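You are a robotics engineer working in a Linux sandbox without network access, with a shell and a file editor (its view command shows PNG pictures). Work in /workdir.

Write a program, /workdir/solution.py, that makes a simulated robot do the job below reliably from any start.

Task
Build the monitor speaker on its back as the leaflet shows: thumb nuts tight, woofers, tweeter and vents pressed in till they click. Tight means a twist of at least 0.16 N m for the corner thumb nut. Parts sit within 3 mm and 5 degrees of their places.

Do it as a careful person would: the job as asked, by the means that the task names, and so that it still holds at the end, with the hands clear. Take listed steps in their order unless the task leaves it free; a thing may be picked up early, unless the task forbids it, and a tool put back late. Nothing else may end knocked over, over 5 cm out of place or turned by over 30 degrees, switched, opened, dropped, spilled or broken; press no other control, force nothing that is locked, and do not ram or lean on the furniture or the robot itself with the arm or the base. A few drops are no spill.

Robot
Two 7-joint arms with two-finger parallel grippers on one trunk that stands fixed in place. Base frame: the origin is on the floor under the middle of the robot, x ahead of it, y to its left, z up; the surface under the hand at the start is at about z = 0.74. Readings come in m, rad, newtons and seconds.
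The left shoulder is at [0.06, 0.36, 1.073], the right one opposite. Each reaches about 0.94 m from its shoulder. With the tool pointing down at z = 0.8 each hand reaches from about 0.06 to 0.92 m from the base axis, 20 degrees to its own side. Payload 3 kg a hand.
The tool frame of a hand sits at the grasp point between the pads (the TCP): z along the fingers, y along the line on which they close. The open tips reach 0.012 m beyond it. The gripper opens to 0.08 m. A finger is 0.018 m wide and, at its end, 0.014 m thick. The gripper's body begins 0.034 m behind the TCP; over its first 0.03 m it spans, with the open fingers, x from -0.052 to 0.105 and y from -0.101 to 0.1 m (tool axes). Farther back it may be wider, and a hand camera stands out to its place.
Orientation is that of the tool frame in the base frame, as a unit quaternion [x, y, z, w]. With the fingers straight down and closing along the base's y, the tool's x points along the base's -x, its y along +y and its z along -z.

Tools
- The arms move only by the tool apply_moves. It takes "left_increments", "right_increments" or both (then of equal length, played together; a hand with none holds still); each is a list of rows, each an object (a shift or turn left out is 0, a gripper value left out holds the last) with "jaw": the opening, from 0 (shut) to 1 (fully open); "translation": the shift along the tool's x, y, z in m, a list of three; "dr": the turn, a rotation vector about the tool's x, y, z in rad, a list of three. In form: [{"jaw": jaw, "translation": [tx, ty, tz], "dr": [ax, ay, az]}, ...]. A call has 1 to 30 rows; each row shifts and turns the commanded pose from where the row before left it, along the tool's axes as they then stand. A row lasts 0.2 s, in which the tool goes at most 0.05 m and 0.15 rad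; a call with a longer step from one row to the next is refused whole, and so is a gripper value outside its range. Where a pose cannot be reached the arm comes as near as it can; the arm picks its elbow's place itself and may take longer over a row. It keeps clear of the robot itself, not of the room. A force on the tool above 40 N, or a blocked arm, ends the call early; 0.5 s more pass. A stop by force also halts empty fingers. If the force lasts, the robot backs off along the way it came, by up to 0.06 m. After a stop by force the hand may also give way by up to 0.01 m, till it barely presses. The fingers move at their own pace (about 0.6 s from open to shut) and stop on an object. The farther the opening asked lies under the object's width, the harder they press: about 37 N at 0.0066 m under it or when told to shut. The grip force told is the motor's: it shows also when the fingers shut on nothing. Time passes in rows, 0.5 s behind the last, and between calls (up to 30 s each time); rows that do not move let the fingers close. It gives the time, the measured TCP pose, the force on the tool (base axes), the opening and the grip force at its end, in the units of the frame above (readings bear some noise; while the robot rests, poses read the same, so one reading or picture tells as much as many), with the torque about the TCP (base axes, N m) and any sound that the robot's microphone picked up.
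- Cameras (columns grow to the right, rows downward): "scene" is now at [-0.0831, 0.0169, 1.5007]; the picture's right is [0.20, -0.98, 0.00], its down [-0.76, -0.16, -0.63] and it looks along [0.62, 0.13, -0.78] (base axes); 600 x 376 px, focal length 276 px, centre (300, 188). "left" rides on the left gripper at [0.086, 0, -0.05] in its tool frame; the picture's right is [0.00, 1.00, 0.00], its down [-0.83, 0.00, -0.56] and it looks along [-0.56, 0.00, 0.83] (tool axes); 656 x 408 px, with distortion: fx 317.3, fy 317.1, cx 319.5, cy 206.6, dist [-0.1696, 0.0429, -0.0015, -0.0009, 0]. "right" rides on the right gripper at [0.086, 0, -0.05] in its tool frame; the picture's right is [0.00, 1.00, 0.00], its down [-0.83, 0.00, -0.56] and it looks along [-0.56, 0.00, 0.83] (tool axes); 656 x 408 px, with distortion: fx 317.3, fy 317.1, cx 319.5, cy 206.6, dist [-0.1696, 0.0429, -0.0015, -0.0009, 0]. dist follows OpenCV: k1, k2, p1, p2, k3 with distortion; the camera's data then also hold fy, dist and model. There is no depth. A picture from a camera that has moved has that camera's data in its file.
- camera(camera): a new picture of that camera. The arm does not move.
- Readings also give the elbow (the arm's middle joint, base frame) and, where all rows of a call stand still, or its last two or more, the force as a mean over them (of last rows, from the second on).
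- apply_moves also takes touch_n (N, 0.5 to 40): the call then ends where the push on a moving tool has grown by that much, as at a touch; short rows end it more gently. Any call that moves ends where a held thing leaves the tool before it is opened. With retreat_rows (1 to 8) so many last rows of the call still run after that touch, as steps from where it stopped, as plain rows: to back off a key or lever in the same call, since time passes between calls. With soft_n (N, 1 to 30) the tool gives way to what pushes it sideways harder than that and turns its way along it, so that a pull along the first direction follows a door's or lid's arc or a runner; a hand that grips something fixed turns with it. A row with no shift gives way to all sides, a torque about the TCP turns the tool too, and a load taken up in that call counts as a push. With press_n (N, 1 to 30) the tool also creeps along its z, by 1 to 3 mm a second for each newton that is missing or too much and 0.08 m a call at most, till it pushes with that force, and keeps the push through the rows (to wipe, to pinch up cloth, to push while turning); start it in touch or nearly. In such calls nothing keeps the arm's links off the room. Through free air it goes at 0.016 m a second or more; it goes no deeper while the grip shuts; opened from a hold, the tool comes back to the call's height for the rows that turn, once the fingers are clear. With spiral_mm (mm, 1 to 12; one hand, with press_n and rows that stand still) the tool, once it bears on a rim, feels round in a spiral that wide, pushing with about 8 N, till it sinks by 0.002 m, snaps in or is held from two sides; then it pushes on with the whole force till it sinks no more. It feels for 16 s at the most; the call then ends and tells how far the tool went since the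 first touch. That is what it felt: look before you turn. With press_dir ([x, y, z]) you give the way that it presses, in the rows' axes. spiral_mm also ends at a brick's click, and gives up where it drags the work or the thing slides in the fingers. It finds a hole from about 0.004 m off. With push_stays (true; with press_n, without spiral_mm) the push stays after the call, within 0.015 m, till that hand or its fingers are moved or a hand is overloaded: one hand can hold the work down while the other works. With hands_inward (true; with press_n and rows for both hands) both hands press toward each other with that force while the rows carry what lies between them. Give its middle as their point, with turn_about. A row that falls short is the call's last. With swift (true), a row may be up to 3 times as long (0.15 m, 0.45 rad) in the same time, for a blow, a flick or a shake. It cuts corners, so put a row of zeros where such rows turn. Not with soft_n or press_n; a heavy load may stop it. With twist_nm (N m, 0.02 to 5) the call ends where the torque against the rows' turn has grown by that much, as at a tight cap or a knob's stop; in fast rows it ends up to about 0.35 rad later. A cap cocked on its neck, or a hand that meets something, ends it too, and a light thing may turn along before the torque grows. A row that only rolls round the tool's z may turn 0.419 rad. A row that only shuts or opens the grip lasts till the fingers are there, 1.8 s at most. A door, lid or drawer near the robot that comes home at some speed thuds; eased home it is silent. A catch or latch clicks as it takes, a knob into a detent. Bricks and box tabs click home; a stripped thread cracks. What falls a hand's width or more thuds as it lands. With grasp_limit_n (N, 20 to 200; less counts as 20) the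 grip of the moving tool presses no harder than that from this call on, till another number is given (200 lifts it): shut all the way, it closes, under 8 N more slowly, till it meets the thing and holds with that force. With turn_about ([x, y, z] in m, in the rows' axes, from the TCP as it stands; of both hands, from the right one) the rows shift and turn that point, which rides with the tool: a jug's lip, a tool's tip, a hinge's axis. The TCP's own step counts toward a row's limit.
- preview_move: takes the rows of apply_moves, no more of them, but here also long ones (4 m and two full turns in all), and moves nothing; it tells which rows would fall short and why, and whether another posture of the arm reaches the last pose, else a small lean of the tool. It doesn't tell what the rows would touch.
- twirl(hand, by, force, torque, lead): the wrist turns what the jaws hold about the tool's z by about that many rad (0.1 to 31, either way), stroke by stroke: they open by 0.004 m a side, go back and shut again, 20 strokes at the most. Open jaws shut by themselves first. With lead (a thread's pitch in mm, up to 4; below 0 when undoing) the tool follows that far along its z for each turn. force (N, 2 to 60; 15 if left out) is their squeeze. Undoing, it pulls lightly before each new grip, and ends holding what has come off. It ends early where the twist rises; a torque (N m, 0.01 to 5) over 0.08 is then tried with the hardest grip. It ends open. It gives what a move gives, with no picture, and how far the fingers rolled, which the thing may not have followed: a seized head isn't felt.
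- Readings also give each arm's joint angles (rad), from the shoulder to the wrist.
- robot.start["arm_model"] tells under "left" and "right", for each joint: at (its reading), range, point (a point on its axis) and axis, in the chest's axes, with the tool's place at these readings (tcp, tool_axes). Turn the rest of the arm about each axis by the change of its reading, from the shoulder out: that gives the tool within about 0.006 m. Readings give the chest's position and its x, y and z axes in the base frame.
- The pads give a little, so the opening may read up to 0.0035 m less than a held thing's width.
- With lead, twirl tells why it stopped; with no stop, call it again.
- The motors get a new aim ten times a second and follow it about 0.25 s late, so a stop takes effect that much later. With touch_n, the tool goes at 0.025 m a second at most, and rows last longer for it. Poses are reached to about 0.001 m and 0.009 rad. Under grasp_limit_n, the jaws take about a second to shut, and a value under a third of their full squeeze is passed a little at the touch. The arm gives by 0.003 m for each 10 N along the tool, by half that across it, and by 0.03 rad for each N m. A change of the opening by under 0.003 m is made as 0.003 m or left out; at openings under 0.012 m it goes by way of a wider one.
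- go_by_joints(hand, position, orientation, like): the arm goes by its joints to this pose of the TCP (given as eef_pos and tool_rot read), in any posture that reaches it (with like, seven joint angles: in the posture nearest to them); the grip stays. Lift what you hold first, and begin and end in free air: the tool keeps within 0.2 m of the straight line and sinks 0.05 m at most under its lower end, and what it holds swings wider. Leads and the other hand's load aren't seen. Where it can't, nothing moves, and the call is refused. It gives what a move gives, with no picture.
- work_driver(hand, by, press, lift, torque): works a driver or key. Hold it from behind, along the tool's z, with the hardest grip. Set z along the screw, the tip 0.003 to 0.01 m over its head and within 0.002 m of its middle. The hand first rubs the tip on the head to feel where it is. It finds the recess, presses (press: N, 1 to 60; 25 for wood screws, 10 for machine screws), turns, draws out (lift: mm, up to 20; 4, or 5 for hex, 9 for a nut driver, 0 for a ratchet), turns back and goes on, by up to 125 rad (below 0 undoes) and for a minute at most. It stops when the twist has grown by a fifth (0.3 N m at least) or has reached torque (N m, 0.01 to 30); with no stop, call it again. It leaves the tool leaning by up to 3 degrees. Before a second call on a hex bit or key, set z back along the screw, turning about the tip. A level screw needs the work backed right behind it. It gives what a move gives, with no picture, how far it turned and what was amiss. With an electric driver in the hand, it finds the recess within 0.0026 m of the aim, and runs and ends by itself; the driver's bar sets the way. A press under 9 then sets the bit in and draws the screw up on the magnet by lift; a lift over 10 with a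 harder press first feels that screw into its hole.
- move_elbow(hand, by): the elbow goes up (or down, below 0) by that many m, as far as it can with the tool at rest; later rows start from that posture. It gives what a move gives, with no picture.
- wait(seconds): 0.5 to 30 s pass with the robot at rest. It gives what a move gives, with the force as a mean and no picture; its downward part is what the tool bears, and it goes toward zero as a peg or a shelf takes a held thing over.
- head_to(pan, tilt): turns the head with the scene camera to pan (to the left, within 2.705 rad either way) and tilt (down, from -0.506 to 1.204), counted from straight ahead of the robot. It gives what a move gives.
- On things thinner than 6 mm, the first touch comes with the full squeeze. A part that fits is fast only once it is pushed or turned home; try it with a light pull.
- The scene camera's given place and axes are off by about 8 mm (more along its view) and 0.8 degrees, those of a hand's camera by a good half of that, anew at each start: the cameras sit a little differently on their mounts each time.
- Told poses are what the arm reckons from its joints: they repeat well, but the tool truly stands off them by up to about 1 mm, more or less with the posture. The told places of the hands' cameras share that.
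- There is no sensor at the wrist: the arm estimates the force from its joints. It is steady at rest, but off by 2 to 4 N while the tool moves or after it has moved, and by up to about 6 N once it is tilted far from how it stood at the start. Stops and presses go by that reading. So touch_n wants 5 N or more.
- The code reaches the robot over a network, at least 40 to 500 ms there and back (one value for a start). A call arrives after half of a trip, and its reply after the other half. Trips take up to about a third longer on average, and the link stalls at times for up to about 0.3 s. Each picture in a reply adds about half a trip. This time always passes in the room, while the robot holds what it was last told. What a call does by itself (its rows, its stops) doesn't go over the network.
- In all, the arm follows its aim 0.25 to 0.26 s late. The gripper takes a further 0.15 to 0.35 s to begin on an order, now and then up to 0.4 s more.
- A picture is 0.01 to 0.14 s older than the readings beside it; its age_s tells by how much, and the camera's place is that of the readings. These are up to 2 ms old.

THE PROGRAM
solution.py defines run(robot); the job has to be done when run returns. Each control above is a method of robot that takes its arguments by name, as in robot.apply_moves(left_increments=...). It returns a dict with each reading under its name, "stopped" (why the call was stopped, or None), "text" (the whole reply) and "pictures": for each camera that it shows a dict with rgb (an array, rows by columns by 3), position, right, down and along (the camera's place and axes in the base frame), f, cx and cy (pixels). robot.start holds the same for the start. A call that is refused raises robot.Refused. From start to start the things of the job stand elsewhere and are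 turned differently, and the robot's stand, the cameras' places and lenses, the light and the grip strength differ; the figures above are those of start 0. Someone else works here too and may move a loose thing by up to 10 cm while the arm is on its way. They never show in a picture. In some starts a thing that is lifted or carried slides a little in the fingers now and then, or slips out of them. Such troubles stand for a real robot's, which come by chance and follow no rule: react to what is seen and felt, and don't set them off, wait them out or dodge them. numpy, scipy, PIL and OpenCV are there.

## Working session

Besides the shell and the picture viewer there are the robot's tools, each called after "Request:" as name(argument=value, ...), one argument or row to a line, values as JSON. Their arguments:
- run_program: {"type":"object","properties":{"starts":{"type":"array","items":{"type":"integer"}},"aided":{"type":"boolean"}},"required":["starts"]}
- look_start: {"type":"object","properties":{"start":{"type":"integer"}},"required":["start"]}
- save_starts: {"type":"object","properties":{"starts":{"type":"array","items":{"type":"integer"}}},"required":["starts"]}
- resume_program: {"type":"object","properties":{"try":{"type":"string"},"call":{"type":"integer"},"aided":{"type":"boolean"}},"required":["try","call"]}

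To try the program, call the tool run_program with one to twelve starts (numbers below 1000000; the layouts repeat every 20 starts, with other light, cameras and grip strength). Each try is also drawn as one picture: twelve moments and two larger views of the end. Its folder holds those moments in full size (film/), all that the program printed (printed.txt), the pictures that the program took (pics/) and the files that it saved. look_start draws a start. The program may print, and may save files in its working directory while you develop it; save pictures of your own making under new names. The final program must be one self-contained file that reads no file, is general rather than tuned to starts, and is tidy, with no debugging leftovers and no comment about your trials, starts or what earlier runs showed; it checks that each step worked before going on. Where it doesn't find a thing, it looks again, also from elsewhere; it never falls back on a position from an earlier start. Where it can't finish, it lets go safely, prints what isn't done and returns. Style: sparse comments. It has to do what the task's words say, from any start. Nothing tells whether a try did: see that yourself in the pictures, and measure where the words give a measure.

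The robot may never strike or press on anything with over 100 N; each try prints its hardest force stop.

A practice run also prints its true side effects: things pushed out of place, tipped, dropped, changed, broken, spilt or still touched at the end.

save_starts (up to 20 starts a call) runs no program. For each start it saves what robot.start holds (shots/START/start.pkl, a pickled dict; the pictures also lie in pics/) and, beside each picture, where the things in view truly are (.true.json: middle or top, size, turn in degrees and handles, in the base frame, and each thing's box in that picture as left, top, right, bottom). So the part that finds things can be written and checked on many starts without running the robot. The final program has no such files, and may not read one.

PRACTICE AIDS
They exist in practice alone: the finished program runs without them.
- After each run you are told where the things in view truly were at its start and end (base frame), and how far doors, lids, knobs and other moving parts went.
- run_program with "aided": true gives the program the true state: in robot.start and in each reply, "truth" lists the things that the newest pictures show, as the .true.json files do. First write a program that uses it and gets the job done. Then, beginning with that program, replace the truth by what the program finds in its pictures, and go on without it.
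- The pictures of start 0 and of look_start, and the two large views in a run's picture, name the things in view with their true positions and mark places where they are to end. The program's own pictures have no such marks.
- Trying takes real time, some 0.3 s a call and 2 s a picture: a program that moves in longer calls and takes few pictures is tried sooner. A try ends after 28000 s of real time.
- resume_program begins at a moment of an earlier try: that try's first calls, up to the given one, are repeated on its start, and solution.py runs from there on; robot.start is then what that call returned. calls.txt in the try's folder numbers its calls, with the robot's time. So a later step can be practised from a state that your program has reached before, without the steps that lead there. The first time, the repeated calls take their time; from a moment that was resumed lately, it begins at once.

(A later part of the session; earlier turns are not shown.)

```bash
cd /workdir && cat src/g_job.py
```

```text
# ---------------------------------------------------------------- the job

LEANS = (0, -15, 15, -26, 26, -36, 36, -46, 46)


class Job(Bench):
    def build(self):
        self.begin()
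        for _ in range(3):
            if not (self.speaker and self.rack):
                self.survey()
        if not (self.speaker and self.rack):
            raise Trouble('the frame or the rack of boards was not found')
        for step in STEPS:
            if step[0].part is LONG_BOARD:
                self.make_room()
            for seat in sorted(step, key=lambda seat: -self.arms[0].stretch(self.place(seat))):
                self.fill(seat)

    def fill(self, seat):
        for attempts_left in range(7, -1, -1):
            try:
                self.free_hands()
                arm = self.fetch(seat)
                thing = arm.load
                self.mount(arm, seat)
                break
            except Trouble as trouble:
                print(f'{seat.part.name}: {trouble}')
                if not attempts_left or isinstance(trouble, Hopeless):
                    raise
        self.loose.remove(thing)
        self.filled.append(seat)
        self.speaker.part = Speaker(self.filled)

    def free_hands(self):
        for arm in self.arms:
            if arm.load:
                T = self.place_for_load(arm)
                if T is None:
                    raise Trouble(f'there is no room to put the {arm.load.part.name} down')
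                self.set_down(arm, T)

    def place_for_load(self, arm):
        thing, grip = arm.load, arm.grip
        if thing.slot is not None and tilt_of(grip.T) < 30 * DEG and arm.strain(self.rack.T @ thing.slot @ grip.T) < np.inf:
            return self.rack.T @ thing.slot
        laid = thing.part.laid(grip)
        if laid is None:
            laid = pose(R=DOWN) @ inv(grip.T)
            laid = raised(laid, max(-apply(laid, thing.part.points)[:, 2].min(), 14 * MM))
        return self.free_place(arm, thing, grip, laid)

    # ---- getting a part into the right hand

    def best_turn(self, arm, seat, grip, thing):
        """The cost, the yaw and the height of release of the best way into the seat."""
        points = self.points(thing)
        return min((self.cost(arm, raised(self.place(seat, yaw) @ grip.T, height), grip.width + 10 * MM, points)
                    + 2 * k ** 0.5, yaw, height)
                   for yaw in seat.part.symmetry for k, height in enumerate(seat.part.let_go(grip)))

    def best_way(self, thing, seat, at_seat):
        """The cost, the hand and the grip with which the thing is best taken to the seat."""
        best, points = (np.inf, None, None), self.points(thing)
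        for arm in self.arms:
            for grip in thing.part.grips:
                last = self.other(arm) if thing.part is LYING_VENT else arm
                key = last, seat, seat.part.grips[0] if isinstance(seat.part, Round) else grip
                if key not in at_seat:
                    at_seat[key] = self.best_turn(*key, thing)[0] + grip.cost
                if at_seat[key] < best[0]:
                    cost = at_seat[key] + self.cost(arm, thing.T @ grip.T, grip.opening, points)
                    best = (cost, arm, grip) if cost < best[0] else best
        return best

    def choose(self, seat, at_seat):
        """The thing for the seat, with the other empty seats of its kind in mind."""
        things = [thing for thing in self.loose if thing.part.name == seat.part.name]
        for thing in things:
            if thing.state != 'resting' or norm(thing.p - self.place(seat)[:3, 3]) < 0.025:
                return thing
        seats = [seat] + [s for s in SEATS if s.part is seat.part and s is not seat and s not in self.filled]
        if things:
            costs = [[min(self.best_way(thing, s, at_seat)[0], 30) for thing in things] for s in seats[:len(things)]]
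            return things[linear_sum_assignment(costs)[1][0]]

    def fetch(self, seat):
        """Gives the hand that then holds a part for the seat."""
        for _ in range(12):
            at_seat = {}
            thing, arm = self.choose(seat, at_seat), None
            if not thing:
                self.survey()
            elif thing.state == 'lost':
                self.look_for(self.arms[int(thing.p[1] < 0)], thing)
            elif thing.state == 'askew':
                arm = self.retrieve(thing, seat)
            else:
                _, arm, grip = self.best_way(thing, seat, at_seat)
                if arm:
                    self.pick(arm, thing, grip)
                elif not self.relay(thing, seat):
                    self.survey()
            if arm and arm.load:
                return self.hand_over(arm, LYING_VENT.by_flange, VENT) if thing.part is LYING_VENT else arm
        raise Hopeless(f'no {seat.part.name} was found within reach')

    @contextmanager
    def ahead(self, seat):
        """Pretends for a while that the steps before the seat's are done."""
        done = [s for s in SEATS[:SEATS.index(seat)] if s.part is not seat.part]
        now = self.speaker.part, self.loose
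        self.speaker.part = Speaker({*done, *self.filled})
        self.loose = [thing for thing in self.loose if all(thing.part.name != s.part.name for s in done)]
        yield
        self.speaker.part, self.loose = now

    def ways_out(self, thing):
        """Cost, hand and grip of the ways to lift the thing at all, the best first."""
        part, askew, ways = thing.part, thing.state == 'askew', []
        points = self.points() if askew else self.points(thing)
        for grip in part.grips + part.spare:
            square = thing.T @ grip.T
            for T in [square] * askew + [nudge(plumb(square), [0, 0, 0, 0, lean * DEG, 0]) for lean in LEANS]:
                level = np.arctan2(T[2, 1], -T[2, 2])
                for slant in {np.clip(level, -a * DEG, a * DEG) for a in (part.slants if abs(level) > 0.1 else [0])}:
                    ways += self.depths(thing, grip, nudge(T, [0, 0, 0, slant, 0, 0]), slant, points)
        return sorted((way for way in ways if way[0] < np.inf), key=lambda way: way[0])

    def depths(self, thing, grip, deepest, slant, points):
        """The ways to lift the thing with the tool at that pose or somewhat higher."""
        askew, turns = thing.state == 'askew', slant if grip.width < 60 * MM else 0
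        least = max(TABLE + 1.3 * MM - hand_bottom(deepest, grip.opening), 0 if askew else 3 * MM * (tilt_of(deepest) > 0.1))
        clear = apply(thing.T, thing.part.points)[:, 2].min() + 1.5 * MM - hand_bottom(deepest, grip.opening)
        for lift in {max(lift, least) for lift in ((0, 5 * MM, 10 * MM, clear) if askew else [0])}:
            T = backed(deepest, lift)
            way = grip.at(nudge(inv(thing.T) @ T, [0, 0, 0, -turns, 0, 0]), turns)
            if T[2, 2] < -0.68 and (thing.part.pinched(inv(thing.T) @ T, way) if askew else lift < 5 * MM):
                cost = grip.cost + (tilt_of(T) + 1.3 * abs(slant)) / (15 * DEG) + (lift - least) / (8 * MM)
                yield from ((cost + self.cost(arm, T, way.opening, points), arm, way) for arm in self.arms)

    def relay(self, thing, seat):
        """Moves a thing to a place from which a hand can take it to its seat. Tells whether there is one."""
        at_seat = {}

        def lean(T):
            return np.arccos(np.clip((T @ inv(thing.part.rest))[2, 2], -1, 1))

        def suits(T):
            before, thing.T = thing.T, flat(*T[:2, 3], TABLE, yaw_of(T @ inv(thing.part.rest))) @ thing.part.rest
            with self.ahead(seat):
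                cost = self.best_way(thing, seat, at_seat)[0]
            thing.T = before
            return cost < min(at_seat.values()) + slack

        ways = [(arm, grip, thing.part.laid(grip)) for _, arm, grip in self.ways_out(thing) if thing.slot is None]
        ways = [way for way in ways if way[2] is not None and lean(way[2]) < max(lean(thing.T) - 40 * DEG, 45 * DEG)]
        ways.sort(key=lambda way: lean(way[2]) > 45 * DEG)
        ways = ways[:3] + [way for way in ways[3:] if way[0] is not ways[0][0]][:2]
        for slack, (arm, grip, laid) in product((2, 6), ways):
            T = self.free_place(arm, thing, grip, laid, suits, slack + 2)
            if T is not None:
                if self.pick(arm, thing, grip):
                    self.set_down(arm, T)
                return True
        return False

    def make_room(self):
        """Moves those things aside that the walls of the speaker are going to hem in."""
        def lifting(thing):
            return min((way[0] for way in self.ways_out(thing)), default=np.inf)

        for seat in [seat for seat in SEATS if isinstance(seat.part, Round)]:
            with self.ahead(seat):
                thing = self.choose(seat, {})
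                hemmed = thing and thing.state == 'resting' and not self.best_way(thing, seat, {})[1]
                later = lifting(thing) if hemmed else 0
            if hemmed and lifting(thing) < later - 1:
                try:
                    self.relay(thing, seat)
                except Trouble as trouble:
                    print(f'{seat.part.name}: {trouble}')
                    self.free_hands()

    def retrieve(self, thing, seat):
        """Picks up a fallen thing. Gives the hand that then holds it for the seat, unless it had to be put down again."""
        part, ways = thing.part, self.ways_out(thing)
        for _, arm, grip in ways:
            usual = any(abs(g.width - grip.width) < 1 * MM and norm(offset(g.T, grip.T)[3:]) < 5 * DEG for g in part.grips)
            if usual and (part is LYING_VENT or self.best_turn(arm, seat, grip, thing)[0] < np.inf):
                self.pick(arm, thing, grip)
                return arm
        for passes in ([part.grips], [part.by_ends, part.grips]) if isinstance(part, Board) else []:
            for _, arm, grip in [way for way in ways if way[2].width < 10 * MM or len(passes) == 2][:16]:
                last = arm if len(passes) == 2 else self.other(arm)
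                if self.best_turn(last, seat, part.grips[0], thing)[0] < np.inf and self.meeting(arm, grip, passes[0]):
                    self.pick(arm, thing, grip)
                    for grips in passes:
                        arm = self.hand_over(arm, grips, part)
                    return arm
        if not self.relay(thing, seat):
            if not (ways and self.carry_clear(thing, *ways[0][1:])):
                self.shove(thing)
            thing.state = 'lost'

    def carry_clear(self, thing, arm, grip):
        """Takes a thing as it lies to an open place. Tells whether there is one."""
        walls = KDTree(self.points(thing)[:, :2])
        laid = shifted(thing.T, -np.array([*thing.p[:2], apply(thing.T, thing.part.points)[:, 2].min()]))
        T = self.free_place(arm, thing, grip, laid, lambda T: walls.query(T[:2, 3])[0] > thing.part.radius + 0.07, 8)
        if T is not None:
            self.pick(arm, thing, grip)
            self.set_down(arm, T)
        return T is not None

    def shove(self, thing):
        """Pushes a thing that lies hemmed in on the table some way toward where there is more room."""
        own, points, pushes = apply(thing.T, thing.part.points), self.points(thing), []
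        walls = KDTree(np.vstack([points, self.clutter[::4]])[:, :2])
        for way, across in (rz(yaw_of(thing.T) + a * DEG).T[:2] for a in range(0, 360, 90)):
            for side in np.linspace((own @ across).min() + 8 * MM, (own @ across).max() - 8 * MM, 5):
                strip = own[np.abs(own @ across - side) < 8 * MM]
                before, after = (walls.query(strip[:, :2] + far * way[:2])[0].clip(0, 0.07) ** 0.5 for far in (0, 0.04))
                touch = [*(side * across + (strip @ way).min() * way)[:2], TABLE + 14 * MM]
                pushes.append((after.mean() - before.mean(), touch - 0.022 * way, touch + 0.03 * way))
        for gain, start, end in sorted(pushes, key=lambda push: -push[0]):
            if gain > 0 and walls.query(start[:2])[0] > 12 * MM and between(end[0], 0.3, 0.78):
                cost, yaw, arm = min(((self.cost(arm, upright(start, yaw), 0, np.vstack([own, points]))
                                       + self.cost(arm, upright(end, yaw), 0, points), yaw, arm)
                                      for arm in self.arms for yaw in np.arange(0, 360, 20) * DEG), key=lambda way: way[0])
                if cost < np.inf:
                    self.travel(arm, upright(start + 20 * MM * UP, yaw), 1 * MM)
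                    if arm.lower(upright(start, yaw)) < 2.5 * MM:
                        arm.move(upright(end, yaw), touch_n=12)
                    return arm.rise(30 * MM)

    def meeting(self, giver, held, grips):
        """The pose in which a hand best offers what it holds, and the grip by which the other takes it."""
        hand = np.vstack([solid.surface(0.008) for solid in HAND_BODY + fingers(held.width + 10 * MM)])
        best, choice = np.inf, None
        for grip in grips:
            clear = min(hand_distance(nudge(grip.T, [0, 0, -back, 0, 0, 0]), grip.opening, apply(held.T, hand))
                        for back in (0, 0.03, 0.06))
            down, across = grip.T[:3, 2] + held.T[:3, 2], unit(grip.T[:3, 2] - held.T[:3, 2])
            if clear < 3 * MM or not 0.8 < norm(down) < 1.8:
                continue
            for heading in (0, -20, 20, -40, 40):
                way = rz(heading * DEG) @ [0, giver.sign, 0]
                R = np.c_[way, -UP, np.cross(UP, way)] @ np.array([across, unit(down), np.cross(across, unit(down))])
                T = pose([0.45, 0, 0.97] - R @ (held.T[:3, 3] + grip.T[:3, 3]) / 2, R)
                cost = giver.strain(T @ held.T) + self.other(giver).strain(T @ grip.T) + abs(heading) / 20 \
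                    + grip.cost + 4 * ramp(clear, 25 * MM, 0) ** 2
                if cost < best:
                    best, choice = cost, (T @ held.T, grip)
        return choice

    def hand_over(self, giver, grips, part):
        """Passes a thing to the other hand, which takes it as that part by one of the grips."""
        taker, thing, meeting = self.other(giver), giver.load, self.meeting(giver, giver.grip, grips)
        if not meeting:
            raise Trouble('the other hand cannot take it over')
        offer, grip = meeting
        self.travel(giver, offer)
        self.travel(taker, nudge(thing.T @ grip.T, [0, 0, -0.07, 0, 0, 0]), grip.opening, alone=False)
        taker.go(nudge(thing.T @ grip.T, [0, 0, -0.025, 0, 0, 0]), touch_n=10)
        found = locate_held(taker.look(), part, thing.T, giver.pose, (4, 2, 4, 2, 8, 2), giver.hand)
        if found.shows(part):
            thing.T = found.T
        try:
            for _ in range(2):
                taker.move(thing.T @ grip.T, touch_n=8)
            if norm(offset(thing.T @ grip.T, taker.pose)[:3]) > (8 if isinstance(part, Board) else 3) * MM:
                raise Trouble('the other hand did not get to it')
            taker.take(thing, grip)
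            giver.release()
            thing.part = part
        finally:
            idle = giver if taker.load else taker
            idle.go(nudge(idle.aim, [0, 0, -0.05, 0, 0, 0]), step=0.02)
        self.park(giver)
        return taker

    # ---- putting a part into its seat

    def mount(self, arm, seat):
        part, thing, clicks = seat.part, arm.load, arm.clicks
        yaw, height = self.approach(arm, seat)
        if isinstance(part, Board):
            self.slot_in(arm, seat, yaw, height)
        elif part is PAD:
            arm.lower(raised(self.aim_at(arm, seat, yaw, height + 12 * MM), height - 1 * MM))
        elif isinstance(part, Plug):
            self.feel_in(arm, seat, yaw, part.let_go(arm.grip)[0])
        else:
            self.feel_in(arm, seat, yaw, (NUT.start if part is NUT else -1) * MM)
        if part is NUT:
            return self.tighten(arm, seat)
        arm.release()
        arm.rise((60 if part.radius > 0.03 else 30) * MM)
        thing.T = self.place(seat, yaw)
        if isinstance(part, Plug):
            self.press_home(arm, thing, clicks)
        elif not isinstance(part, Board):
            self.inspect(arm, thing, seat, yaw)
        elif height:
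            self.inspect_board(self.other(arm), thing)

    def approach(self, arm, seat):
        """Brings the load high over its seat, and gives the yaw and the height at which to let it go."""
        for _ in range(3):
            cost, yaw, height = self.best_turn(arm, seat, arm.grip, arm.load)
            if cost == np.inf:
                raise Trouble('its seat is out of reach')
            goal = self.place(seat, yaw) @ arm.grip.T
            self.travel(arm, raised(goal, max(SAFE - goal[2, 3], 0.14 if seat.part is BAFFLE else 0)))
            view = arm.look()
            if not isinstance(seat.part, Board):
                self.measure_load(arm, view, 0.55)
            if self.sight(view, self.speaker):
                return yaw, height
            self.look_for(arm, self.speaker)
        raise Trouble('the frame was not found')

    def aim_at(self, arm, seat, yaw, height):
        """Looks again from just over the seat, and sets the load that high over it."""
        arm.go(raised(self.place(seat, yaw) @ arm.grip.T, height + (50 if seat.part is BAFFLE else 8) * MM), touch_n=12)
        view = arm.look()
        self.measure_load(arm, view, 0.72)
        if seat.part is NUT and arm.grip.T[2, 3] > (NUT.top + 7) * MM:
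            raise Trouble('it has slid to the fingertips')
        if not self.sight(view, self.speaker):
            yaw, _ = self.approach(arm, seat)
            arm.go(raised(self.place(seat, yaw) @ arm.grip.T, height + 8 * MM), touch_n=12)
        goal = self.place(seat, yaw) @ arm.grip.T
        arm.settle(raised(goal, height))
        return goal

    def sway_down(self, arm, part, goal, grow):
        """Lowers the load a little past its seat's rim, swaying it. Tells whether it went in."""
        offsets = swaying(part.sway, 24, grow)
        heights = np.linspace(part.rim + 1.5, part.rim - 4.5, len(offsets)) * MM
        if arm.move(*[raised(goal, z) @ off for z, off in zip(heights, offsets)], touch_n=7):
            return True
        for more in (1.2, 2):
            if arm.over(goal) < (part.rim - 2.8) * MM:
                break
            if part is NUT:
                arm.press(8, [np.eye(4)] * 3, spiral_mm=2 * more)
            else:
                arm.press(6, swaying(part.sway, 18, grow * more))
        return arm.over(goal) < (part.rim - 2.8) * MM

    def push_down(self, arm, part, goal, depth):
        for _ in range(3):
            if arm.lower(raised(arm.aim, depth - arm.aim[2, 3] + goal[2, 3])) < 2.5 * MM:
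                return True
            arm.press(6, swaying(part.sway, 12))
            if arm.over(goal) < depth + 2.5 * MM:
                return True
        return False

    def on_stud(self, arm, seat):
        view = arm.look()
        self.measure_load(arm, view, 0.6)
        self.sight(view, self.speaker)
        off = offset(self.place(seat), arm.load.T)
        return norm(off[:2]) < 3.5 * MM and off[2] < (NUT.rim - 1) * MM

    def feel_in(self, arm, seat, yaw, depth):
        """Sets the load in until it is only depth over its seat."""
        part = seat.part
        for grow in (1, 1.3, 1.7):
            if grow > 1:
                yaw, _ = self.approach(arm, seat)
            goal = self.aim_at(arm, seat, yaw, (part.rim + 4) * MM)
            if self.sway_down(arm, part, goal, grow) and self.push_down(arm, part, goal, depth):
                if part is not NUT or self.on_stud(arm, seat):
                    return
            arm.rise((part.rim + 10) * MM - arm.over(goal))
        raise Trouble('it did not go in')

    def watch_from(self, arm, T):
        """A pose from which the other hand sees the face of a board that this one holds over T."""
        watcher, points, best = self.other(arm), self.points(arm.load), (np.inf, None)
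        limb = np.linspace(arm.shoulder, arm.wrist_point(arm.pose), 20)
        for turn in [side + a for side in (90, 270) for a in range(-60, 61, 10)]:
            yaw = yaw_of(T) + turn * DEG
            for distance in (0.2, 0.24):
                goal = upright([*T[:2, 3], 0.97] - rz(yaw) @ [distance, 0, 0], yaw, rz(yaw) @ [0, -25 * DEG, 0])
                own = np.linspace(watcher.shoulder, watcher.wrist_point(goal), 20)
                apart = np.linalg.norm(own[:, None] - limb, axis=-1).min()
                cost = watcher.strain(goal) / 2 + (wrap(turn - 90, 180) / 30) ** 2 + 20 * distance \
                    + 3 * ramp(apart, 0.28, 0.18)
                if cost < best[0] and apart > 0.18 and self.clearance(goal, 0.08, points) > 30 * MM:
                    best = cost, goal
        if best[1] is None:
            raise Trouble('the other hand cannot see the board')
        return best[1]

    def watch(self, arm, T):
        """Measures by the other hand's camera how the board sits. Gives its lower corners' heights over T."""
        view, board = self.other(arm).look(), arm.load
        frame = Thing(self.speaker.part, self.speaker.T)
        found = locate(view, frame.part, frame.T, 5 * MM, 0, (5, 5, 1, 0, 0, 1), self.solids(self.speaker) + arm.hand)
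        if not found.shows(frame.part, 0.65):
            raise Trouble('the frame is not where it was')
        frame.T = found.T
        tool = frame.T @ inv(self.speaker.T) @ arm.pose
        found = locate_held(view, board.part, tool @ inv(arm.grip.T), tool, board.part.in_hand, arm.hand + frame.solids)
        if found.share > 0.5 and found.count >= 30:
            arm.grip = arm.grip.at(inv(found.T) @ tool)
            board.T = arm.pose @ inv(arm.grip.T)
        return apply(board.T, [[s * board.part.radius, 0, 0] for s in (-1, 1)])[:, 2] - T[2, 3]

    def slot_in(self, arm, seat, yaw, height):
        part = seat.part
        self.travel(self.other(arm), self.watch_from(arm, self.place(seat)), 0.08, alone=False)
        for grow in (1, 1, 1.4, 1.4, 1.8):
            self.watch(arm, self.place(seat))
            arm.settle(raised(self.place(seat, yaw) @ arm.grip.T, (part.rim + 8) * MM))
            self.sight(arm.look(), self.speaker)
            self.watch(arm, self.place(seat))
            goal = self.place(seat, yaw) @ arm.grip.T
            arm.settle(raised(goal, (part.rim + 4) * MM))
            self.sway_down(arm, part, goal, grow)
            if self.watch(arm, self.place(seat)).max() < (part.rim - 2) * MM:
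                goal = self.place(seat, yaw) @ arm.grip.T
                arm.go(raised(goal, arm.over(goal) - 1 * MM), touch_n=12)
                for _ in range(3):
                    if arm.lower(raised(goal, height - 2 * MM), 8) < 4 * MM:
                        return
                    arm.press(6, swaying(part.sway, 12, 0.7))
            arm.rise((part.rim + 12) * MM - arm.over(goal))
        raise Trouble('it did not go into its slots')

    def stroke_room(self, arm, p, yaw):
        """The yaw at which a stroke on a nut at p begins, and how far it may turn."""
        points = self.points(self.speaker, *[t for t in self.loose if norm(t.p - p) < 0.02])

        def room(way):
            for a in np.arange(1, 19) * 10 * DEG:
                turned = upright(p + 16 * MM * UP, yaw + way * a)
                if arm.strain(turned) == np.inf or self.clearance(turned, 32 * MM, points) < 10 * MM:
                    return a - 10 * DEG
            return np.pi

        back, on = room(1), room(-1)
        if back + on < 0.5:
            raise Trouble('there is no room to turn it')
        stroke = min(back + on, 3.2)
        return yaw + stroke * back / (back + on), stroke

    def tighten(self, arm, seat):
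        yaw = yaw_and_lean(arm.pose)[0]
        first, stroke = self.stroke_room(arm, self.place(seat)[:3, 3], yaw)
        arm.roll(max(0, wrap(yaw - first + stroke / 2) + stroke / 2))
        nut = arm.release()
        for angle in (44, 24, 24, 12):
            tight = self.run_down(arm, seat, angle)
            arm.jaw(32 * MM, grasp_limit_n=200)
            arm.rise(30 * MM)
            if self.nut_height(arm, nut, seat) < 2.5 * MM and tight:
                return
        self.faults.append('a thumb nut is not tight')

    def run_down(self, arm, seat, angle):
        """Turns the nut by the angle with a light grip, then home with the hardest. Tells whether it is tight."""
        p = self.place(seat)[:3, 3] + 16 * MM * UP
        first, stroke = self.stroke_room(arm, self.place(seat)[:3, 3], yaw_and_lean(arm.pose)[0])
        arm.settle(upright(p, first - stroke))
        if not all(arm.stroke(stroke, 20) for _ in range(int(angle / stroke + 1))):
            return False
        # A hard twist may turn the frame; gripped across this spoke, the nut then stays between the pads.
        spoke, middle, spare = np.arctan2(*(p - self.speaker.p)[1::-1]), first - stroke / 2, (stroke - 0.5) / 2
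        yaw = middle + np.clip(wrap(spoke - middle, np.pi), -spare, spare)
        arm.jaw(32 * MM)
        arm.settle(upright(p, yaw - 0.25))
        if not all(arm.stroke(0.5, 200) for _ in range(2)):
            return False
        arm.jaw(32 * MM)
        arm.go(upright(p, yaw + 0.25))
        return arm.meets_twist(0.18)

    def nut_height(self, arm, nut, seat):
        """How far over the baffle the nut stands on its stud."""
        for _ in range(3):
            view = arm.look()
            if self.sight(view, self.speaker):
                fits = [fit([view], NUT, raised(self.place(seat), z), (0.3, 0.3, 2, 0, 0, 0)) for z in (0, 3 * MM, 6 * MM)]
                found = max(fits, key=lambda found: found.count)
                if found.shows(NUT, 0.8):
                    nut.T = found.T
                    return offset(self.place(seat), nut.T)[2]
            else:
                self.look_for(arm, self.speaker)
            self.travel(arm, raised(self.place(seat, self.best_turn(arm, seat, NUT.grips[0], nut)[1]) @ NUT.grips[0].T, 0.04))
        nut.state = 'lost'
        raise Trouble('it came off its stud')

    @staticmethod
    def check(thing, found, height, aside=np.inf):
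        """Objects if the thing was found to stand higher than it should, or off to a side."""
        part, off = thing.part, offset(thing.T, found.T)
        lift = (apply(found.T, part.points) - apply(thing.T, part.points))[:, 2].max()
        print('inspect', part.name, (off / np.repeat([MM, DEG], 3)).round(1), round(lift / MM, 1), round(found.share, 2), found.count)
        if found.shows(part, 0.85):
            thing.T = found.T
            if lift > height or norm(off[:2]) > aside:
                raise Trouble('it does not sit right')

    def inspect(self, arm, thing, seat, yaw):
        view = arm.look()
        if thing.part is not BAFFLE:
            self.sight(view, self.speaker)
        thing.T = self.place(seat, yaw)
        self.check(thing, locate_seated(view, thing.part, thing.T, self.speaker.solids), 3.2 * MM, 3 * MM)

    def inspect_board(self, watcher, board):
        """For a board that was left to slide the rest of its way down."""
        view, solids = watcher.look(), self.speaker.solids + self.other(watcher).hand
        fits = [fit([view], board.part, raised(board.T, z), (1, 1, 3, 0.1, 3, 0.1), solids, board.T)
                for z in np.arange(0, 40, 2) * MM]
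        found = max(fits, key=lambda found: found.count)
        if found.share > 0.85 and not fits[0].shows(board.part):
            self.check(board, found, 5 * MM)

    def press_home(self, arm, plug, clicks):
        """Pushes on the flange with both fingertips, harder each time, until it clicks."""
        part, yaw, depth = plug.part, yaw_and_lean(arm.aim)[0], plug.p[2]
        for forces in ((14, 26, 32), (26, 36)):
            self.check(plug, locate(arm.look(), part, plug.T, 3 * MM, 0, (2, 2, 2, 3, 3, 0), self.speaker.solids), 7 * MM)
            goal = upright([*plug.p[:2], depth + (part.top + 12) * MM], yaw)
            arm.go(raised(goal, 12 * MM), opening=part.apart * MM, touch_n=12)
            arm.settle(raised(goal, 8 * MM))
            arm.lower(goal)
            for force in forces:
                if arm.clicks == clicks:
                    arm.press(force, [np.eye(4)] * 8)
            arm.rise(30 * MM)
            if arm.clicks > clicks:
                return
        self.faults.append(f'a {part.name} did not click')

    def finish(self):
        try:
            self.free_hands()
        except Trouble as trouble:
            print(f'could not put down what was held: {trouble}')
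        for arm in self.arms:
            with suppress(Trouble):
                self.park(arm)


def run(robot):
    job = Job(robot)
    try:
        job.build()
    except Trouble as trouble:
        print(f'stopped: {trouble}')
    job.finish()
    faults = job.faults + [f'a {seat.part.name} is not fitted' for seat in SEATS if seat not in job.filled]
    print('not done: ' + '; '.join(faults) if faults else 'the speaker is built')
```

```bash
cd /workdir && cat src/e_arm.py src/f_bench.py
```

```text
# ---------------------------------------------------------------- arms

class Trouble(Exception):
    """A step went wrong."""


class Hopeless(Trouble):
    """Trying again would not help."""


def upright(p, yaw, lean=(0, 0, 0)):
    """Tool pose with the fingers down, turned by yaw and then leaned (base axes)."""
    return pose(p, rot(lean) @ rz(yaw) @ DOWN)


def yaw_and_lean(T):
    axis = np.cross(-UP, T[:3, 2])
    lean = unit(axis) * np.arctan2(norm(axis), -T[2, 2])
    return yaw_of(rot(-lean) @ T[:3, :3] @ DOWN), lean


def rows_through(poses):
    steps = [offset(a, b) for a, b in zip(poses, poses[1:])]
    return [{'translation': step[:3].tolist(), 'dr': step[3:].tolist()} for step in steps]


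def rolling(angle):
    n = int(abs(angle) / 0.41) + 1
    return [{'dr': [0, 0, angle / n]}] * n


def swaying(sway, n, grow=1.0):
    """Small offsets of the tool that sweep the play of a part over its seat, from and to rest."""
    k = np.arange(1, n + 1)
    size = grow * np.minimum(1, np.minimum(k, n - k) / 3)
    periods = (6.5, 6.5, 10) if sway[0] == sway[1] else (11, 6, 8.5)
    x, y, turn = (size * a * np.sin(2 * np.pi * k / period + phase)
                  for a, period, phase in zip(sway, periods, (np.pi / 2, 0, 0)))
    return [spot(*values) for values in zip(x, y, 0 * k, turn)]


class Arm:
    REACH, INNER, WRIST, TOOL = 0.775, 0.305, 150 * DEG, 0.24
    POSTURE = [-0.78, -0.5, 0, 2.6, 0, 1, -0.78]

    def __init__(self, robot, readings, side):
        self.robot, self.readings, self.side = robot, readings, side
        self.sign = 1 if side == 'left' else -1
        self.shoulder = np.array([0.06, 0.36 * self.sign])
        self.home = upright([0.3, 0.6 * self.sign, 1.05], 0)
        self.lens_fix, self.white = np.eye(4), None
        self.aim = self.pose
        self.load = self.grip = None
        self.clicks, self.unreached = 0, []

    def read(self, name):
        return self.readings[f'{self.side}_{name}']

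    @property
    def pose(self):
        return pose(self.read('eef_pos'), Rotation.from_quat(self.read('tool_rot')).as_matrix())

    @property
    def gap(self):
        return self.read('finger_gap')

    @property
    def hand(self):
        return [solid.moved(self.pose) for solid in HAND_BODY + fingers(self.gap)]

    def over(self, goal):
        return self.pose[2, 3] - goal[2, 3]

    def holds(self, grip):
        if self.read('finger_force') <= 1.5:
            self.readings.update(self.robot.wait(seconds=0.5), stopped=self.readings['stopped'])
        return 3 * MM < self.gap < grip.width + 3 * MM and self.read('finger_force') > 1.5

    def call(self, control, **arguments):
        try:
            reply = getattr(self.robot, control)(**arguments)
        except self.robot.Refused as refusal:
            raise Trouble(f'{control} was refused: {refusal}')
        self.readings.update(reply)
        self.clicks += 'snap' in reply['text']
        if self.load:
            self.load.T = self.pose @ inv(self.grip.T)
            if not self.holds(self.grip):
                lost, self.load, self.aim = self.load, None, self.pose
                lost.state = 'lost'
                raise Trouble(f'the {lost.part.name} slipped out of the fingers')
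        return reply

    def play(self, rows, **options):
        return self.call('apply_moves', **{self.side + '_increments': rows}, **options)

    def look(self):
        picture = self.call('camera', camera=self.side)['pictures'][self.side]
        view = View(picture, self.lens_fix, self.pose, self.gap, self.white)
        view.carried = self.load.body if self.load else []
        return view

    @property
    def twist(self):
        """The upper arm's roll. It creeps as the arm works, until the wrist runs out of turn."""
        return abs(self.read('joint angles')[2])

    def lift_elbow(self):
        if self.twist > 0.5:
            with suppress(Trouble):
                self.call('move_elbow', hand=self.side, by=0.3)

    def unwind(self):
        if self.twist > 0.4 and not self.load:
            with suppress(Trouble):
                self.call('go_by_joints', hand=self.side, position=self.home[:3, 3].tolist(),
                          orientation=Rotation.from_matrix(self.home[:3, :3]).as_quat().tolist(), like=self.POSTURE)
                self.aim = self.pose

    def wrist_point(self, T):
        return T[:2, 3] - self.TOOL * T[:2, 2]

    def stretch(self, T):
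        return norm(self.wrist_point(T) - self.shoulder) + 0.09 * tilt_of(T) ** 2

    def wrist(self, p, yaw):
        """The last joint's turn away from the middle of its range."""
        d = p[:2] - self.shoulder
        return wrap(yaw - np.arctan2(d[1], d[0]) + self.sign * 45 * DEG)

    def strain(self, T):
        """Small where the pose is easy for the arm, infinite where it is out of reach."""
        stretch, wrist = self.stretch(T), abs(self.wrist(T[:3, 3], yaw_and_lean(T)[0]))
        if not self.INNER < stretch < self.REACH or wrist > self.WRIST or self.wrist_point(T)[0] < 0.2:
            return np.inf
        if sum(norm(T[:2, 3] - U[:2, 3]) < 0.02 and norm(offset(T, U)[3:]) < 0.5 for U in self.unreached) > 1:
            return np.inf
        return (wrist / self.WRIST) ** 2 + ramp(stretch, 0.68, self.REACH) + ramp(stretch, 0.34, self.INNER)

    def path(self, start, goal, step):
        """Poses from start to goal that keep off the shoulder and turn the way that the wrist allows."""
        (yaw0, lean0), (yaw1, lean1) = yaw_and_lean(start), yaw_and_lean(goal)
        p0, p1 = start[:3, 3], goal[:3, 3]
        turn = wrap(yaw1 - yaw0)
        if abs(turn) > 0.3 or norm(p1 - p0) > 0.05:
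            swing = wrap(self.wrist(p0, 0) - self.wrist(p1, 0))
            turn = self.wrist(p1, yaw1) - self.wrist(p0, yaw0) + swing
        angle = abs(turn) + norm(lean1 - lean0)
        n = int(np.ceil(max(norm(p1 - p0) / step, angle / min(0.14, 10 * step), 1)))
        poses = [upright(p0 + t * (p1 - p0), yaw0 + t * turn, lean0 + t * (lean1 - lean0))
                 for t in np.linspace(0, 1, n + 1)]
        spokes = [self.wrist_point(T) - self.shoulder for T in poses]
        least = min(self.INNER, norm(spokes[0]), norm(spokes[-1]))
        poses = [shifted(T, [*unit(d) * max(0, least - norm(d)), 0]) for T, d in zip(poses, spokes)]
        if any(norm(offset(a, b)[:3]) > 0.049 for a, b in zip(poses, poses[1:])):
            return self.path(start, goal, 0.8 * step)
        return poses[1:]

    def move(self, *goals, step=0.045, opening=None, **options):
        """Goes through the goals, and tells whether it got there without a stop."""
        poses = [self.aim]
        for goal in goals:
            poses += self.path(poses[-1], goal, step)
        rows = rows_through(poses)
        if opening is not None:
            rows[0]['jaw'] = min(opening / 0.08, 1)
        for i in range(0, len(rows), 30):
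            stopped = self.play(rows[i:i + 30], **options)['stopped']
            if stopped:
                break
        off = offset(poses[-1], self.pose)
        arrived = not stopped and norm(off[:3]) < 5 * MM and norm(off[3:]) < 0.03
        self.aim = poses[-1] if arrived else self.pose
        return arrived

    def go(self, goal, **options):
        """The force reading is rough while the arm moves, so one stop is not yet an obstacle."""
        if not self.move(goal, **options) and not self.move(goal, **{**options, 'touch_n': 9}):
            self.unreached += [goal] * (0 if self.twist > 1 else 1 if self.readings['stopped'] else 2)
            raise Trouble(f'the {self.side} arm did not get where it was sent')

    def rise(self, height):
        self.go(backed(self.aim, height), step=0.015)

    def settle(self, goal):
        """Goes to the goal and works off what the joints' friction leaves of the way."""
        self.go(goal, touch_n=12)
        for _ in range(3):
            off = offset(goal, self.pose)
            if norm(off[:2]) < 0.45 * MM and abs(off[5]) < 0.004:
                break
            self.aim = nudge(goal, off / 2)
            self.go(goal)

    def lower(self, goal, force=7):
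        """Goes down onto the goal, or until it touches. Gives the height that is left."""
        for _ in range(3):
            before = self.over(goal)
            self.move(goal, step=0.005, touch_n=force)
            if not 2.5 * MM < self.over(goal) < before - 1 * MM:
                break
        return self.over(goal)

    def press(self, force, offsets, **options):
        reply = self.play(rows_through([np.eye(4), *offsets]), press_n=force, **options)
        self.aim = self.pose
        return reply

    def roll(self, angle, before=(), **options):
        """Turns about the fingers' axis, clockwise from above, after the rows given."""
        self.play([*before, *rolling(angle), {}, {}], **options)
        self.aim = nudge(self.aim, [0, 0, 0, 0, 0, angle])

    def stroke(self, angle, force):
        """Opens, turns back by the angle, grips and turns on with a slight push. Tells whether it has hold."""
        self.aim = nudge(self.aim, [0, 0, 0, 0, 0, -angle])
        self.roll(angle, [{'jaw': 0.38}, {'translation': [0, 0, -1 * MM]}, *rolling(-angle), {'jaw': 0},
                          {'translation': [0, 0, 1 * MM]}], grasp_limit_n=force)
        return self.gap > 15 * MM

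    def meets_twist(self, torque):
        """Whether what is between the fingers resists a turn with that torque."""
        reply = self.call('twirl', hand=self.side, by=0.6, force=40, torque=torque)
        self.aim = self.pose
        return 'rose to the torque' in reply['text']

    def jaw(self, opening, **options):
        if self.play([{'jaw': min(opening / 0.08, 1)}], **options)['stopped']:
            self.aim = self.pose

    def take(self, thing, grip):
        x, _, z = offset(grip.on(thing.T), self.pose)[:3]
        self.play([{'jaw': 0}, *[{}] * (5 if thing.part.soft else 0)], grasp_limit_n=20 if thing.part.soft else 200)
        if grip.slant:
            self.rise(15 * MM)
        if not self.holds(grip) or self.gap < grip.width / 2:
            self.jaw(grip.opening)
            raise Trouble(f'the fingers missed the {thing.part.name}')
        self.load, self.grip = thing, grip.at(nudge(grip.T, [x, 0, z, 0, 0, 0]))

    def release(self):
        thing, self.load = self.load, None
        self.jaw(self.grip.width + 10 * MM)
        return thing


# ---------------------------------------------------------------- the table and what lies on it

SAFE = 0.93
SURVEY = ((0.43, 0.36, 1.03), (0.62, 0.36, 1.0), (0.62, 0.09, 1.0), (0.43, 0.09, 1.03))


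def overlook(x, y, z):
    return upright([x, y, z], 0, [0, 15 * DEG, 0])


class Bench:
    """Keeps track of the things on the table, and moves the hands safely among them."""

    def __init__(self, robot):
        readings = dict(robot.start)
        self.arms = [Arm(robot, readings, side) for side in ('left', 'right')]
        self.speaker = self.rack = self.leaflet = None
        self.loose, self.filled, self.faults = [], [], []
        self.strangers = self.clutter = self.room = np.zeros((0, 3))

    def other(self, arm):
        return self.arms[arm is self.arms[0]]

    def things(self, *but):
        return [t for t in (self.speaker, self.rack, self.leaflet, *self.loose) if t and t not in but and t.state != 'lost']

    def solids(self, *but):
        return [solid for thing in self.things(*but) for solid in thing.body]

    def points(self, *but):
        return np.vstack([apply(thing.T, thing.part.points) for thing in self.things(*but)])

    def place(self, seat, yaw=0):
        return self.speaker.T @ seat.T @ spot(yaw=yaw)

    def racked(self):
        return [t for t in self.loose if t.slot is not None and t.state == 'resting'
                and all(t is not arm.load for arm in self.arms) and norm(offset(self.rack.T @ t.slot, t.T)) < 0.01]

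    # ---- moving

    def clearance(self, T, gap, points):
        """The least distance from the hand at T to those of the points that are not below its fingertips."""
        bottom = hand_bottom(T, gap)
        return hand_distance(T, gap, points[points[:, 2] > bottom - 0.5 * MM]) if bottom >= TABLE + 1 * MM else 0.0

    def cost(self, arm, T, gap, points):
        strain = arm.strain(T)
        clear = self.clearance(T, gap, points) if strain < np.inf else 0
        if clear < 2.5 * MM:
            return np.inf
        return strain + 5 * ramp(clear, 25 * MM, 0) ** 2 + 4 * ramp(self.clearance(T, gap, self.clutter), 8 * MM, 0)

    def travel(self, arm, goal, opening=None, alone=True):
        """Goes up, across and gently down. Near the leaflet it draws back before it turns."""
        if alone:
            self.park(self.other(arm))
        height = SAFE
        if arm.load:
            hang = max(T[2, 3] - apply(T @ inv(arm.grip.T), arm.load.part.points)[:, 2].min() for T in (arm.aim, goal))
            height += max(0, hang - 0.07)
        route = [raised(T, max(0, height - T[2, 3])) for T in (arm.aim, goal)]
        if self.leaflet:
            leaflet = apply(self.leaflet.T, LEAFLET.points)
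            reach = arm.load.part.radius + 0.03 if arm.load else 0
            for T in arm.path(*route, 0.045)[:-1]:
                if self.clearance(T, 0.08, leaflet) < 20 * MM or self.leaflet.solids[0].distance(T[:3, 3]) < reach:
                    back = self.leaflet.p[0] - max(0.07, reach - 0.04)
                    route[1:1] = [shifted(T, [min(0, back - T[0, 3]), 0, 0]) for T in route]
                    break
        for T in route:
            if norm(offset(arm.aim, T)) > 1 * MM:
                arm.go(T, opening=opening if T is route[-1] else None)
                arm.lift_elbow()
        if goal[2, 3] < height or (opening and abs(arm.gap - opening) > 2 * MM):
            arm.go(goal, opening=opening, touch_n=12)

    def park(self, arm):
        if norm(offset(arm.aim, arm.home)) > 0.02:
            self.travel(arm, arm.home, alone=False)
            arm.unwind()

    # ---- looking

    def look_round(self, shift=(0, 0)):
        views = []
        for arm in self.arms:
            for x, y, z in SURVEY:
                self.travel(arm, overlook(x + shift[0], arm.sign * y + shift[1], z), None if arm.load else 0.08)
                views.append((arm, arm.look()))
            if arm.white is None:
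                arm.white = np.median([view.white for _, view in views[-len(SURVEY):]], 0)
        return views

    def begin(self):
        """Finds the baffle, learns on it how the hand cameras sit, and then finds everything else."""
        for shift in ((0, 0), (-0.05, 0.04), (-0.08, -0.04)):
            views = self.look_round(shift)
            for _, T in Plan([view for _, view in views]).matches(BAFFLE, 1):
                baffle = Thing(BAFFLE, T)
                if all(self.calibrate(arm, baffle) for arm in self.arms[::-1]):
                    self.study(views)
                    self.strangers = self.clutter
                    return
        raise Trouble('the front baffle was not found')

    def calibrate(self, arm, baffle):
        T, middle, views = baffle.T, baffle.p[:2], []
        azimuth = np.arctan2(*(middle - arm.shoulder)[::-1])
        for turn, z, back in ((45, 0.97, 0.03), (-25, 0.89, 0), (-95, 0.96, 0.03), (-165, 0.89, 0)):
            yaw = azimuth + arm.sign * turn * DEG
            goal = upright([*middle, z] - rz(yaw) @ [back, 0, 0], yaw)
            arm.go(goal) if views else self.travel(arm, goal)
            views.append(arm.look())
        around = [[0, 0, 0], *(rz(a * DEG) @ [0.024, 0, 0] for a in range(0, 360, 60))]
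        for radius, turn, centres in ((0.018, 4 * DEG, around), (0.004, 0, around[:1])):
            fits = []
            for view in views:
                tries = (locate(view, BAFFLE, shifted(T, centre + z * MM * UP), radius, turn, FREE)
                         for z in (0, -8, 8) for centre in centres)
                fits += islice((found for found in tries if found.share > 0.8), 1)
            if len(fits) < 3:
                return False
            lens_fix, T, error = calibrate(fits)
            for view in views:
                view.T = view.told @ lens_fix
        if error < 0.5:
            arm.lens_fix, baffle.T = lens_fix, T
        return error < 0.5

    def study(self, views):
        """Finds afresh everything that rests on the table."""
        for arm, view in views:
            view.T, view.white = view.told @ arm.lens_fix, arm.white
        views, racked = [view for _, view in views], self.racked()
        held, places = [arm.load for arm in self.arms], [thing.p for thing in self.things()]
        self.loose = [thing for thing in self.loose if thing in held or thing.state != 'resting']
        if not self.leaflet:
            self.leaflet = next((Thing(LEAFLET, T) for score, T in Plan(views).matches(LEAFLET, 1) if score > 0.6), None)
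        for T in Plan(views, self.solids(self.speaker, self.rack)).find(Speaker(self.filled)):
            self.speaker = Thing(Speaker(self.filled), self.same_way(T, self.speaker))
        if not self.rack:
            racked = [Thing(part, slot, slot) for part, slot in zip([LONG_BOARD] * 2 + [SHORT_BOARD] * 2, Rack.slots)]
        for T in Plan(views, self.solids(self.rack)).find(Rack(racked)):
            self.rack = Thing(Rack(), T)
        if self.rack:
            self.loose += [Thing(board.part, self.rack.T @ board.slot, board.slot) for board in racked]
        for part in (BAFFLE, WOOFER, CROSSOVER, PAD, TWEETER, LYING_VENT, NUT):
            count = sum(seat.part.name == part.name and seat not in self.filled for seat in SEATS)
            alike = [thing for thing in self.loose if thing.part.name == part.name]
            lost = [thing for thing in alike if thing.state == 'lost']
            count -= len(alike) - len(lost)
            found = Plan(views, self.solids()).find(part, count, self.strangers[:None if lost else 0]) if count > 0 else []
            self.loose = [thing for thing in self.loose if thing not in lost[count - len(found):]]
            for T in found:
                known = not lost or any(norm(T[:3, 3] - p) < 0.01 for p in places)
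                self.loose.append(Thing(part, T, state='resting' if known else 'lost'))
        self.clutter, self.room = Plan(views, self.solids()).clutter()

    def survey(self):
        views = self.look_round(np.random.uniform([-0.07, -0.05], [0, 0.05]))
        lost = [thing for thing in self.loose if thing.state == 'lost']
        self.study(views)
        for thing in lost:
            if thing in self.loose:
                hunt = Hunt([view for _, view in views], thing.part, self.things(), self.strangers)
                merit, T = hunt.find((0.58, 0), (0.28, 0.55))
                thing.T = T if merit > 0.18 else thing.T

    @staticmethod
    def same_way(T, thing):
        """The frame looks the same from both ends: this keeps the end that was its front."""
        return T @ spot(yaw=180) if thing and T[:3, 0] @ thing.T[:3, 0] < 0 else T

    def whole(self, thing):
        """The thing by which this one is found, its looks, and the boards that stand in it."""
        racked = self.racked()
        return (self.rack, Rack(racked), racked) if thing in racked else (thing, thing.part, [])

    def sight(self, view, thing):
        """Whether the view shows the thing about where it was; if so, its place is corrected."""
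        thing, part, boards = self.whole(thing)
        T, turn, freedom, solids = thing.T, 2.5 * DEG, ON_TABLE, self.solids(thing, *boards)
        if thing is self.speaker:
            T, freedom = shifted(T, (TABLE - T[2, 3]) * UP), (20, 20, 1, 0, 0, 20)
        elif len(part.turns) == 1:
            turn, freedom = 0, (20, 20, 0, 0, 0, 0)
        found = locate(view, part, T, 6 * MM, turn, freedom, solids)
        seen = found.shows(part)
        if found.share < part.least + 0.12:
            wide = locate(view, part, T, 18 * MM, 4 * turn, freedom, solids)
            unmoved = norm(offset(found.T, wide.T)[:3]) < 1 * MM and norm(offset(found.T, T)[:3]) < 3 * MM
            found = wide if wide.share > found.share + 0.05 else found
            seen = found.shows(part, 0.65 if unmoved else 1)
        if seen:
            thing.move(found.T, boards)
        return seen

    def look_for(self, arm, thing):
        """Seeks a thing that is not where it was: first round that place, then over the whole table."""
        thing.part = LYING_VENT if thing.part is VENT else thing.part
        thing, part, boards = self.whole(thing)
        (x, y), lost, found = thing.p[:2], thing.state == 'lost', []
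        views = self.look_from(arm, [overlook(np.clip(x - 0.03, 0.36, 0.62), np.clip(y + side, -0.5, 0.5), 1.0)
                                     for side in (-0.06, 0.06)])
        if views and not isinstance(part, Board):
            plan = Plan(views, self.solids(thing, *boards), (x, y), [0.15 + part.radius] * 2)
            found = plan.find(part, 1, self.strangers[:None if lost else 0])
        if found and not lost:
            thing.move(self.same_way(found[0], thing) if thing is self.speaker else found[0], boards)
        elif not (thing in self.loose and self.hunt(arm, thing, views, found + [thing.T])):
            self.survey()

    def look_from(self, arm, poses):
        views, points = [], self.points()
        for goal in poses:
            if arm.strain(goal) < np.inf and self.clearance(goal, 0.08, points) > 25 * MM:
                self.travel(arm, goal, None if arm.load else 0.08)
                views.append(arm.look())
        return views

    def hunt(self, arm, thing, views, likely, glimpse=None):
        """Looks at the thing's place from all round. Tells whether it lies near there, in whatever pose."""
        part, (place, half) = thing.part, (thing.p, 0.16) if glimpse is None else (glimpse, 0.07)
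        middle = np.clip(place[:2], [0.38, -0.55], [0.68, 0.55])
        yaws = np.arctan2(*(middle - arm.shoulder)[::-1]) + arm.sign * np.array([45, -25, -95, -165]) * DEG
        views = views + self.look_from(arm, [upright([*middle, 1.0] - rz(yaw) @ [0.06, 0, 0], yaw) for yaw in yaws])
        if len(views) < 2:
            return False
        likely = likely + [self.place(seat) for seat in SEATS if seat.part is part and seat not in self.filled]
        if thing.slot is not None:
            likely += [self.rack.T @ thing.slot @ spot(x) for x in range(-60, 61, 6)]
        merit, T = Hunt(views, part, self.things(thing), self.strangers).find(place[:2], (half, half), likely)
        # Tints tell little on the speaker and the rack, so a weak fit counts there if a second look repeats it.
        weak = merit > 0.22 and any(norm(other.p[:2] - T[:2, 3]) < 0.14 for other in (self.speaker, self.rack) if other)
        if merit < 0.42 and not (weak and glimpse is not None and norm(T[:3, 3] - glimpse) < 4 * MM):
            return weak and glimpse is None and self.hunt(arm, thing, views[:2], [], T[:3, 3])
        thing.T, thing.state = T, 'askew'
        level = flat(*T[:2, 3], TABLE, yaw_of(T @ inv(part.rest))) @ part.rest
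        if part is LYING_VENT:
            thing.part = VENT if T[2, 2] > 0.7 else part
        elif thing.slot is None and norm(offset(level, T) * [1, 1, 1, 0.03, 0.03, 0]) < 3 * MM:
            thing.T, thing.state = level, 'resting'
        return True

    def measure_load(self, arm, view, least):
        """Corrects how the load sits in the fingers, if enough of its edges agree."""
        load = arm.load
        found = locate_held(view, load.part.as_held(arm.grip, arm.gap), load.T, arm.pose, load.part.in_hand)
        if found.share > least and found.count >= 10:
            load.T, arm.grip = found.T, arm.grip.at(inv(found.T) @ arm.pose)

    # ---- taking and leaving

    def pick(self, arm, thing, grip):
        """Takes the thing, or else finds out where it has gone."""
        self.travel(arm, backed(grip.on(thing.T), thing.part.hover * MM), grip.opening)
        if thing.state == 'askew':
            thing.state = 'lost'
        elif not self.sight(arm.look(), thing):
            self.look_for(arm, thing)
            return False
        goal = grip.on(thing.T)
        arm.settle(backed(goal, 20 * MM))
        if arm.lower(goal, 8) > 3 * MM:
            arm.rise(25 * MM)
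            raise Trouble(f'the fingers met something on their way to the {thing.part.name}')
        arm.take(thing, grip)
        thing.state = 'resting'
        arm.rise(30 * MM)
        return True

    def free_place(self, arm, thing, grip, laid, suits=lambda T: True, dearest=4):
        """The nearest free place on the table where this hand can set the thing down, laid that way."""
        part, points = thing.part, self.points(thing)
        spots = self.room[(self.room[:, 2] > part.radius + 0.012) & between(self.room[:, 0], 0.3, 0.7), :2]
        spots = list(spots) + [thing.origin] + ([] if thing is arm.load or thing.state != 'resting' else [thing.p[:2]])
        for xy in sorted(spots, key=lambda xy: norm(xy - thing.p[:2])):
            poses = [flat(*xy, TABLE, yaw * DEG) @ laid for yaw in range(0, 360, 30)]
            if np.hypot(*(points[:, :2] - xy).T).min() < part.radius + (0.012 if part.radius > 0.035 else 0.03):
                continue
            for T in sorted(poses, key=lambda T: arm.strain(T @ grip.T)):
                if self.cost(arm, T @ grip.T, grip.opening, points) < dearest and suits(T):
                    return T

    def set_down(self, arm, T):
        goal = T @ arm.grip.T
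        self.travel(arm, raised(goal, 30 * MM))
        arm.settle(raised(goal, 22 * MM))
        arm.lower(raised(goal, -1.5 * MM))
        thing = arm.release()
        thing.T = T
        if tilt_of(T @ inv(thing.part.rest)) > 2 * DEG or isinstance(thing.part, Board) and thing not in self.racked():
            thing.state = 'lost'
        arm.rise(40 * MM)
```

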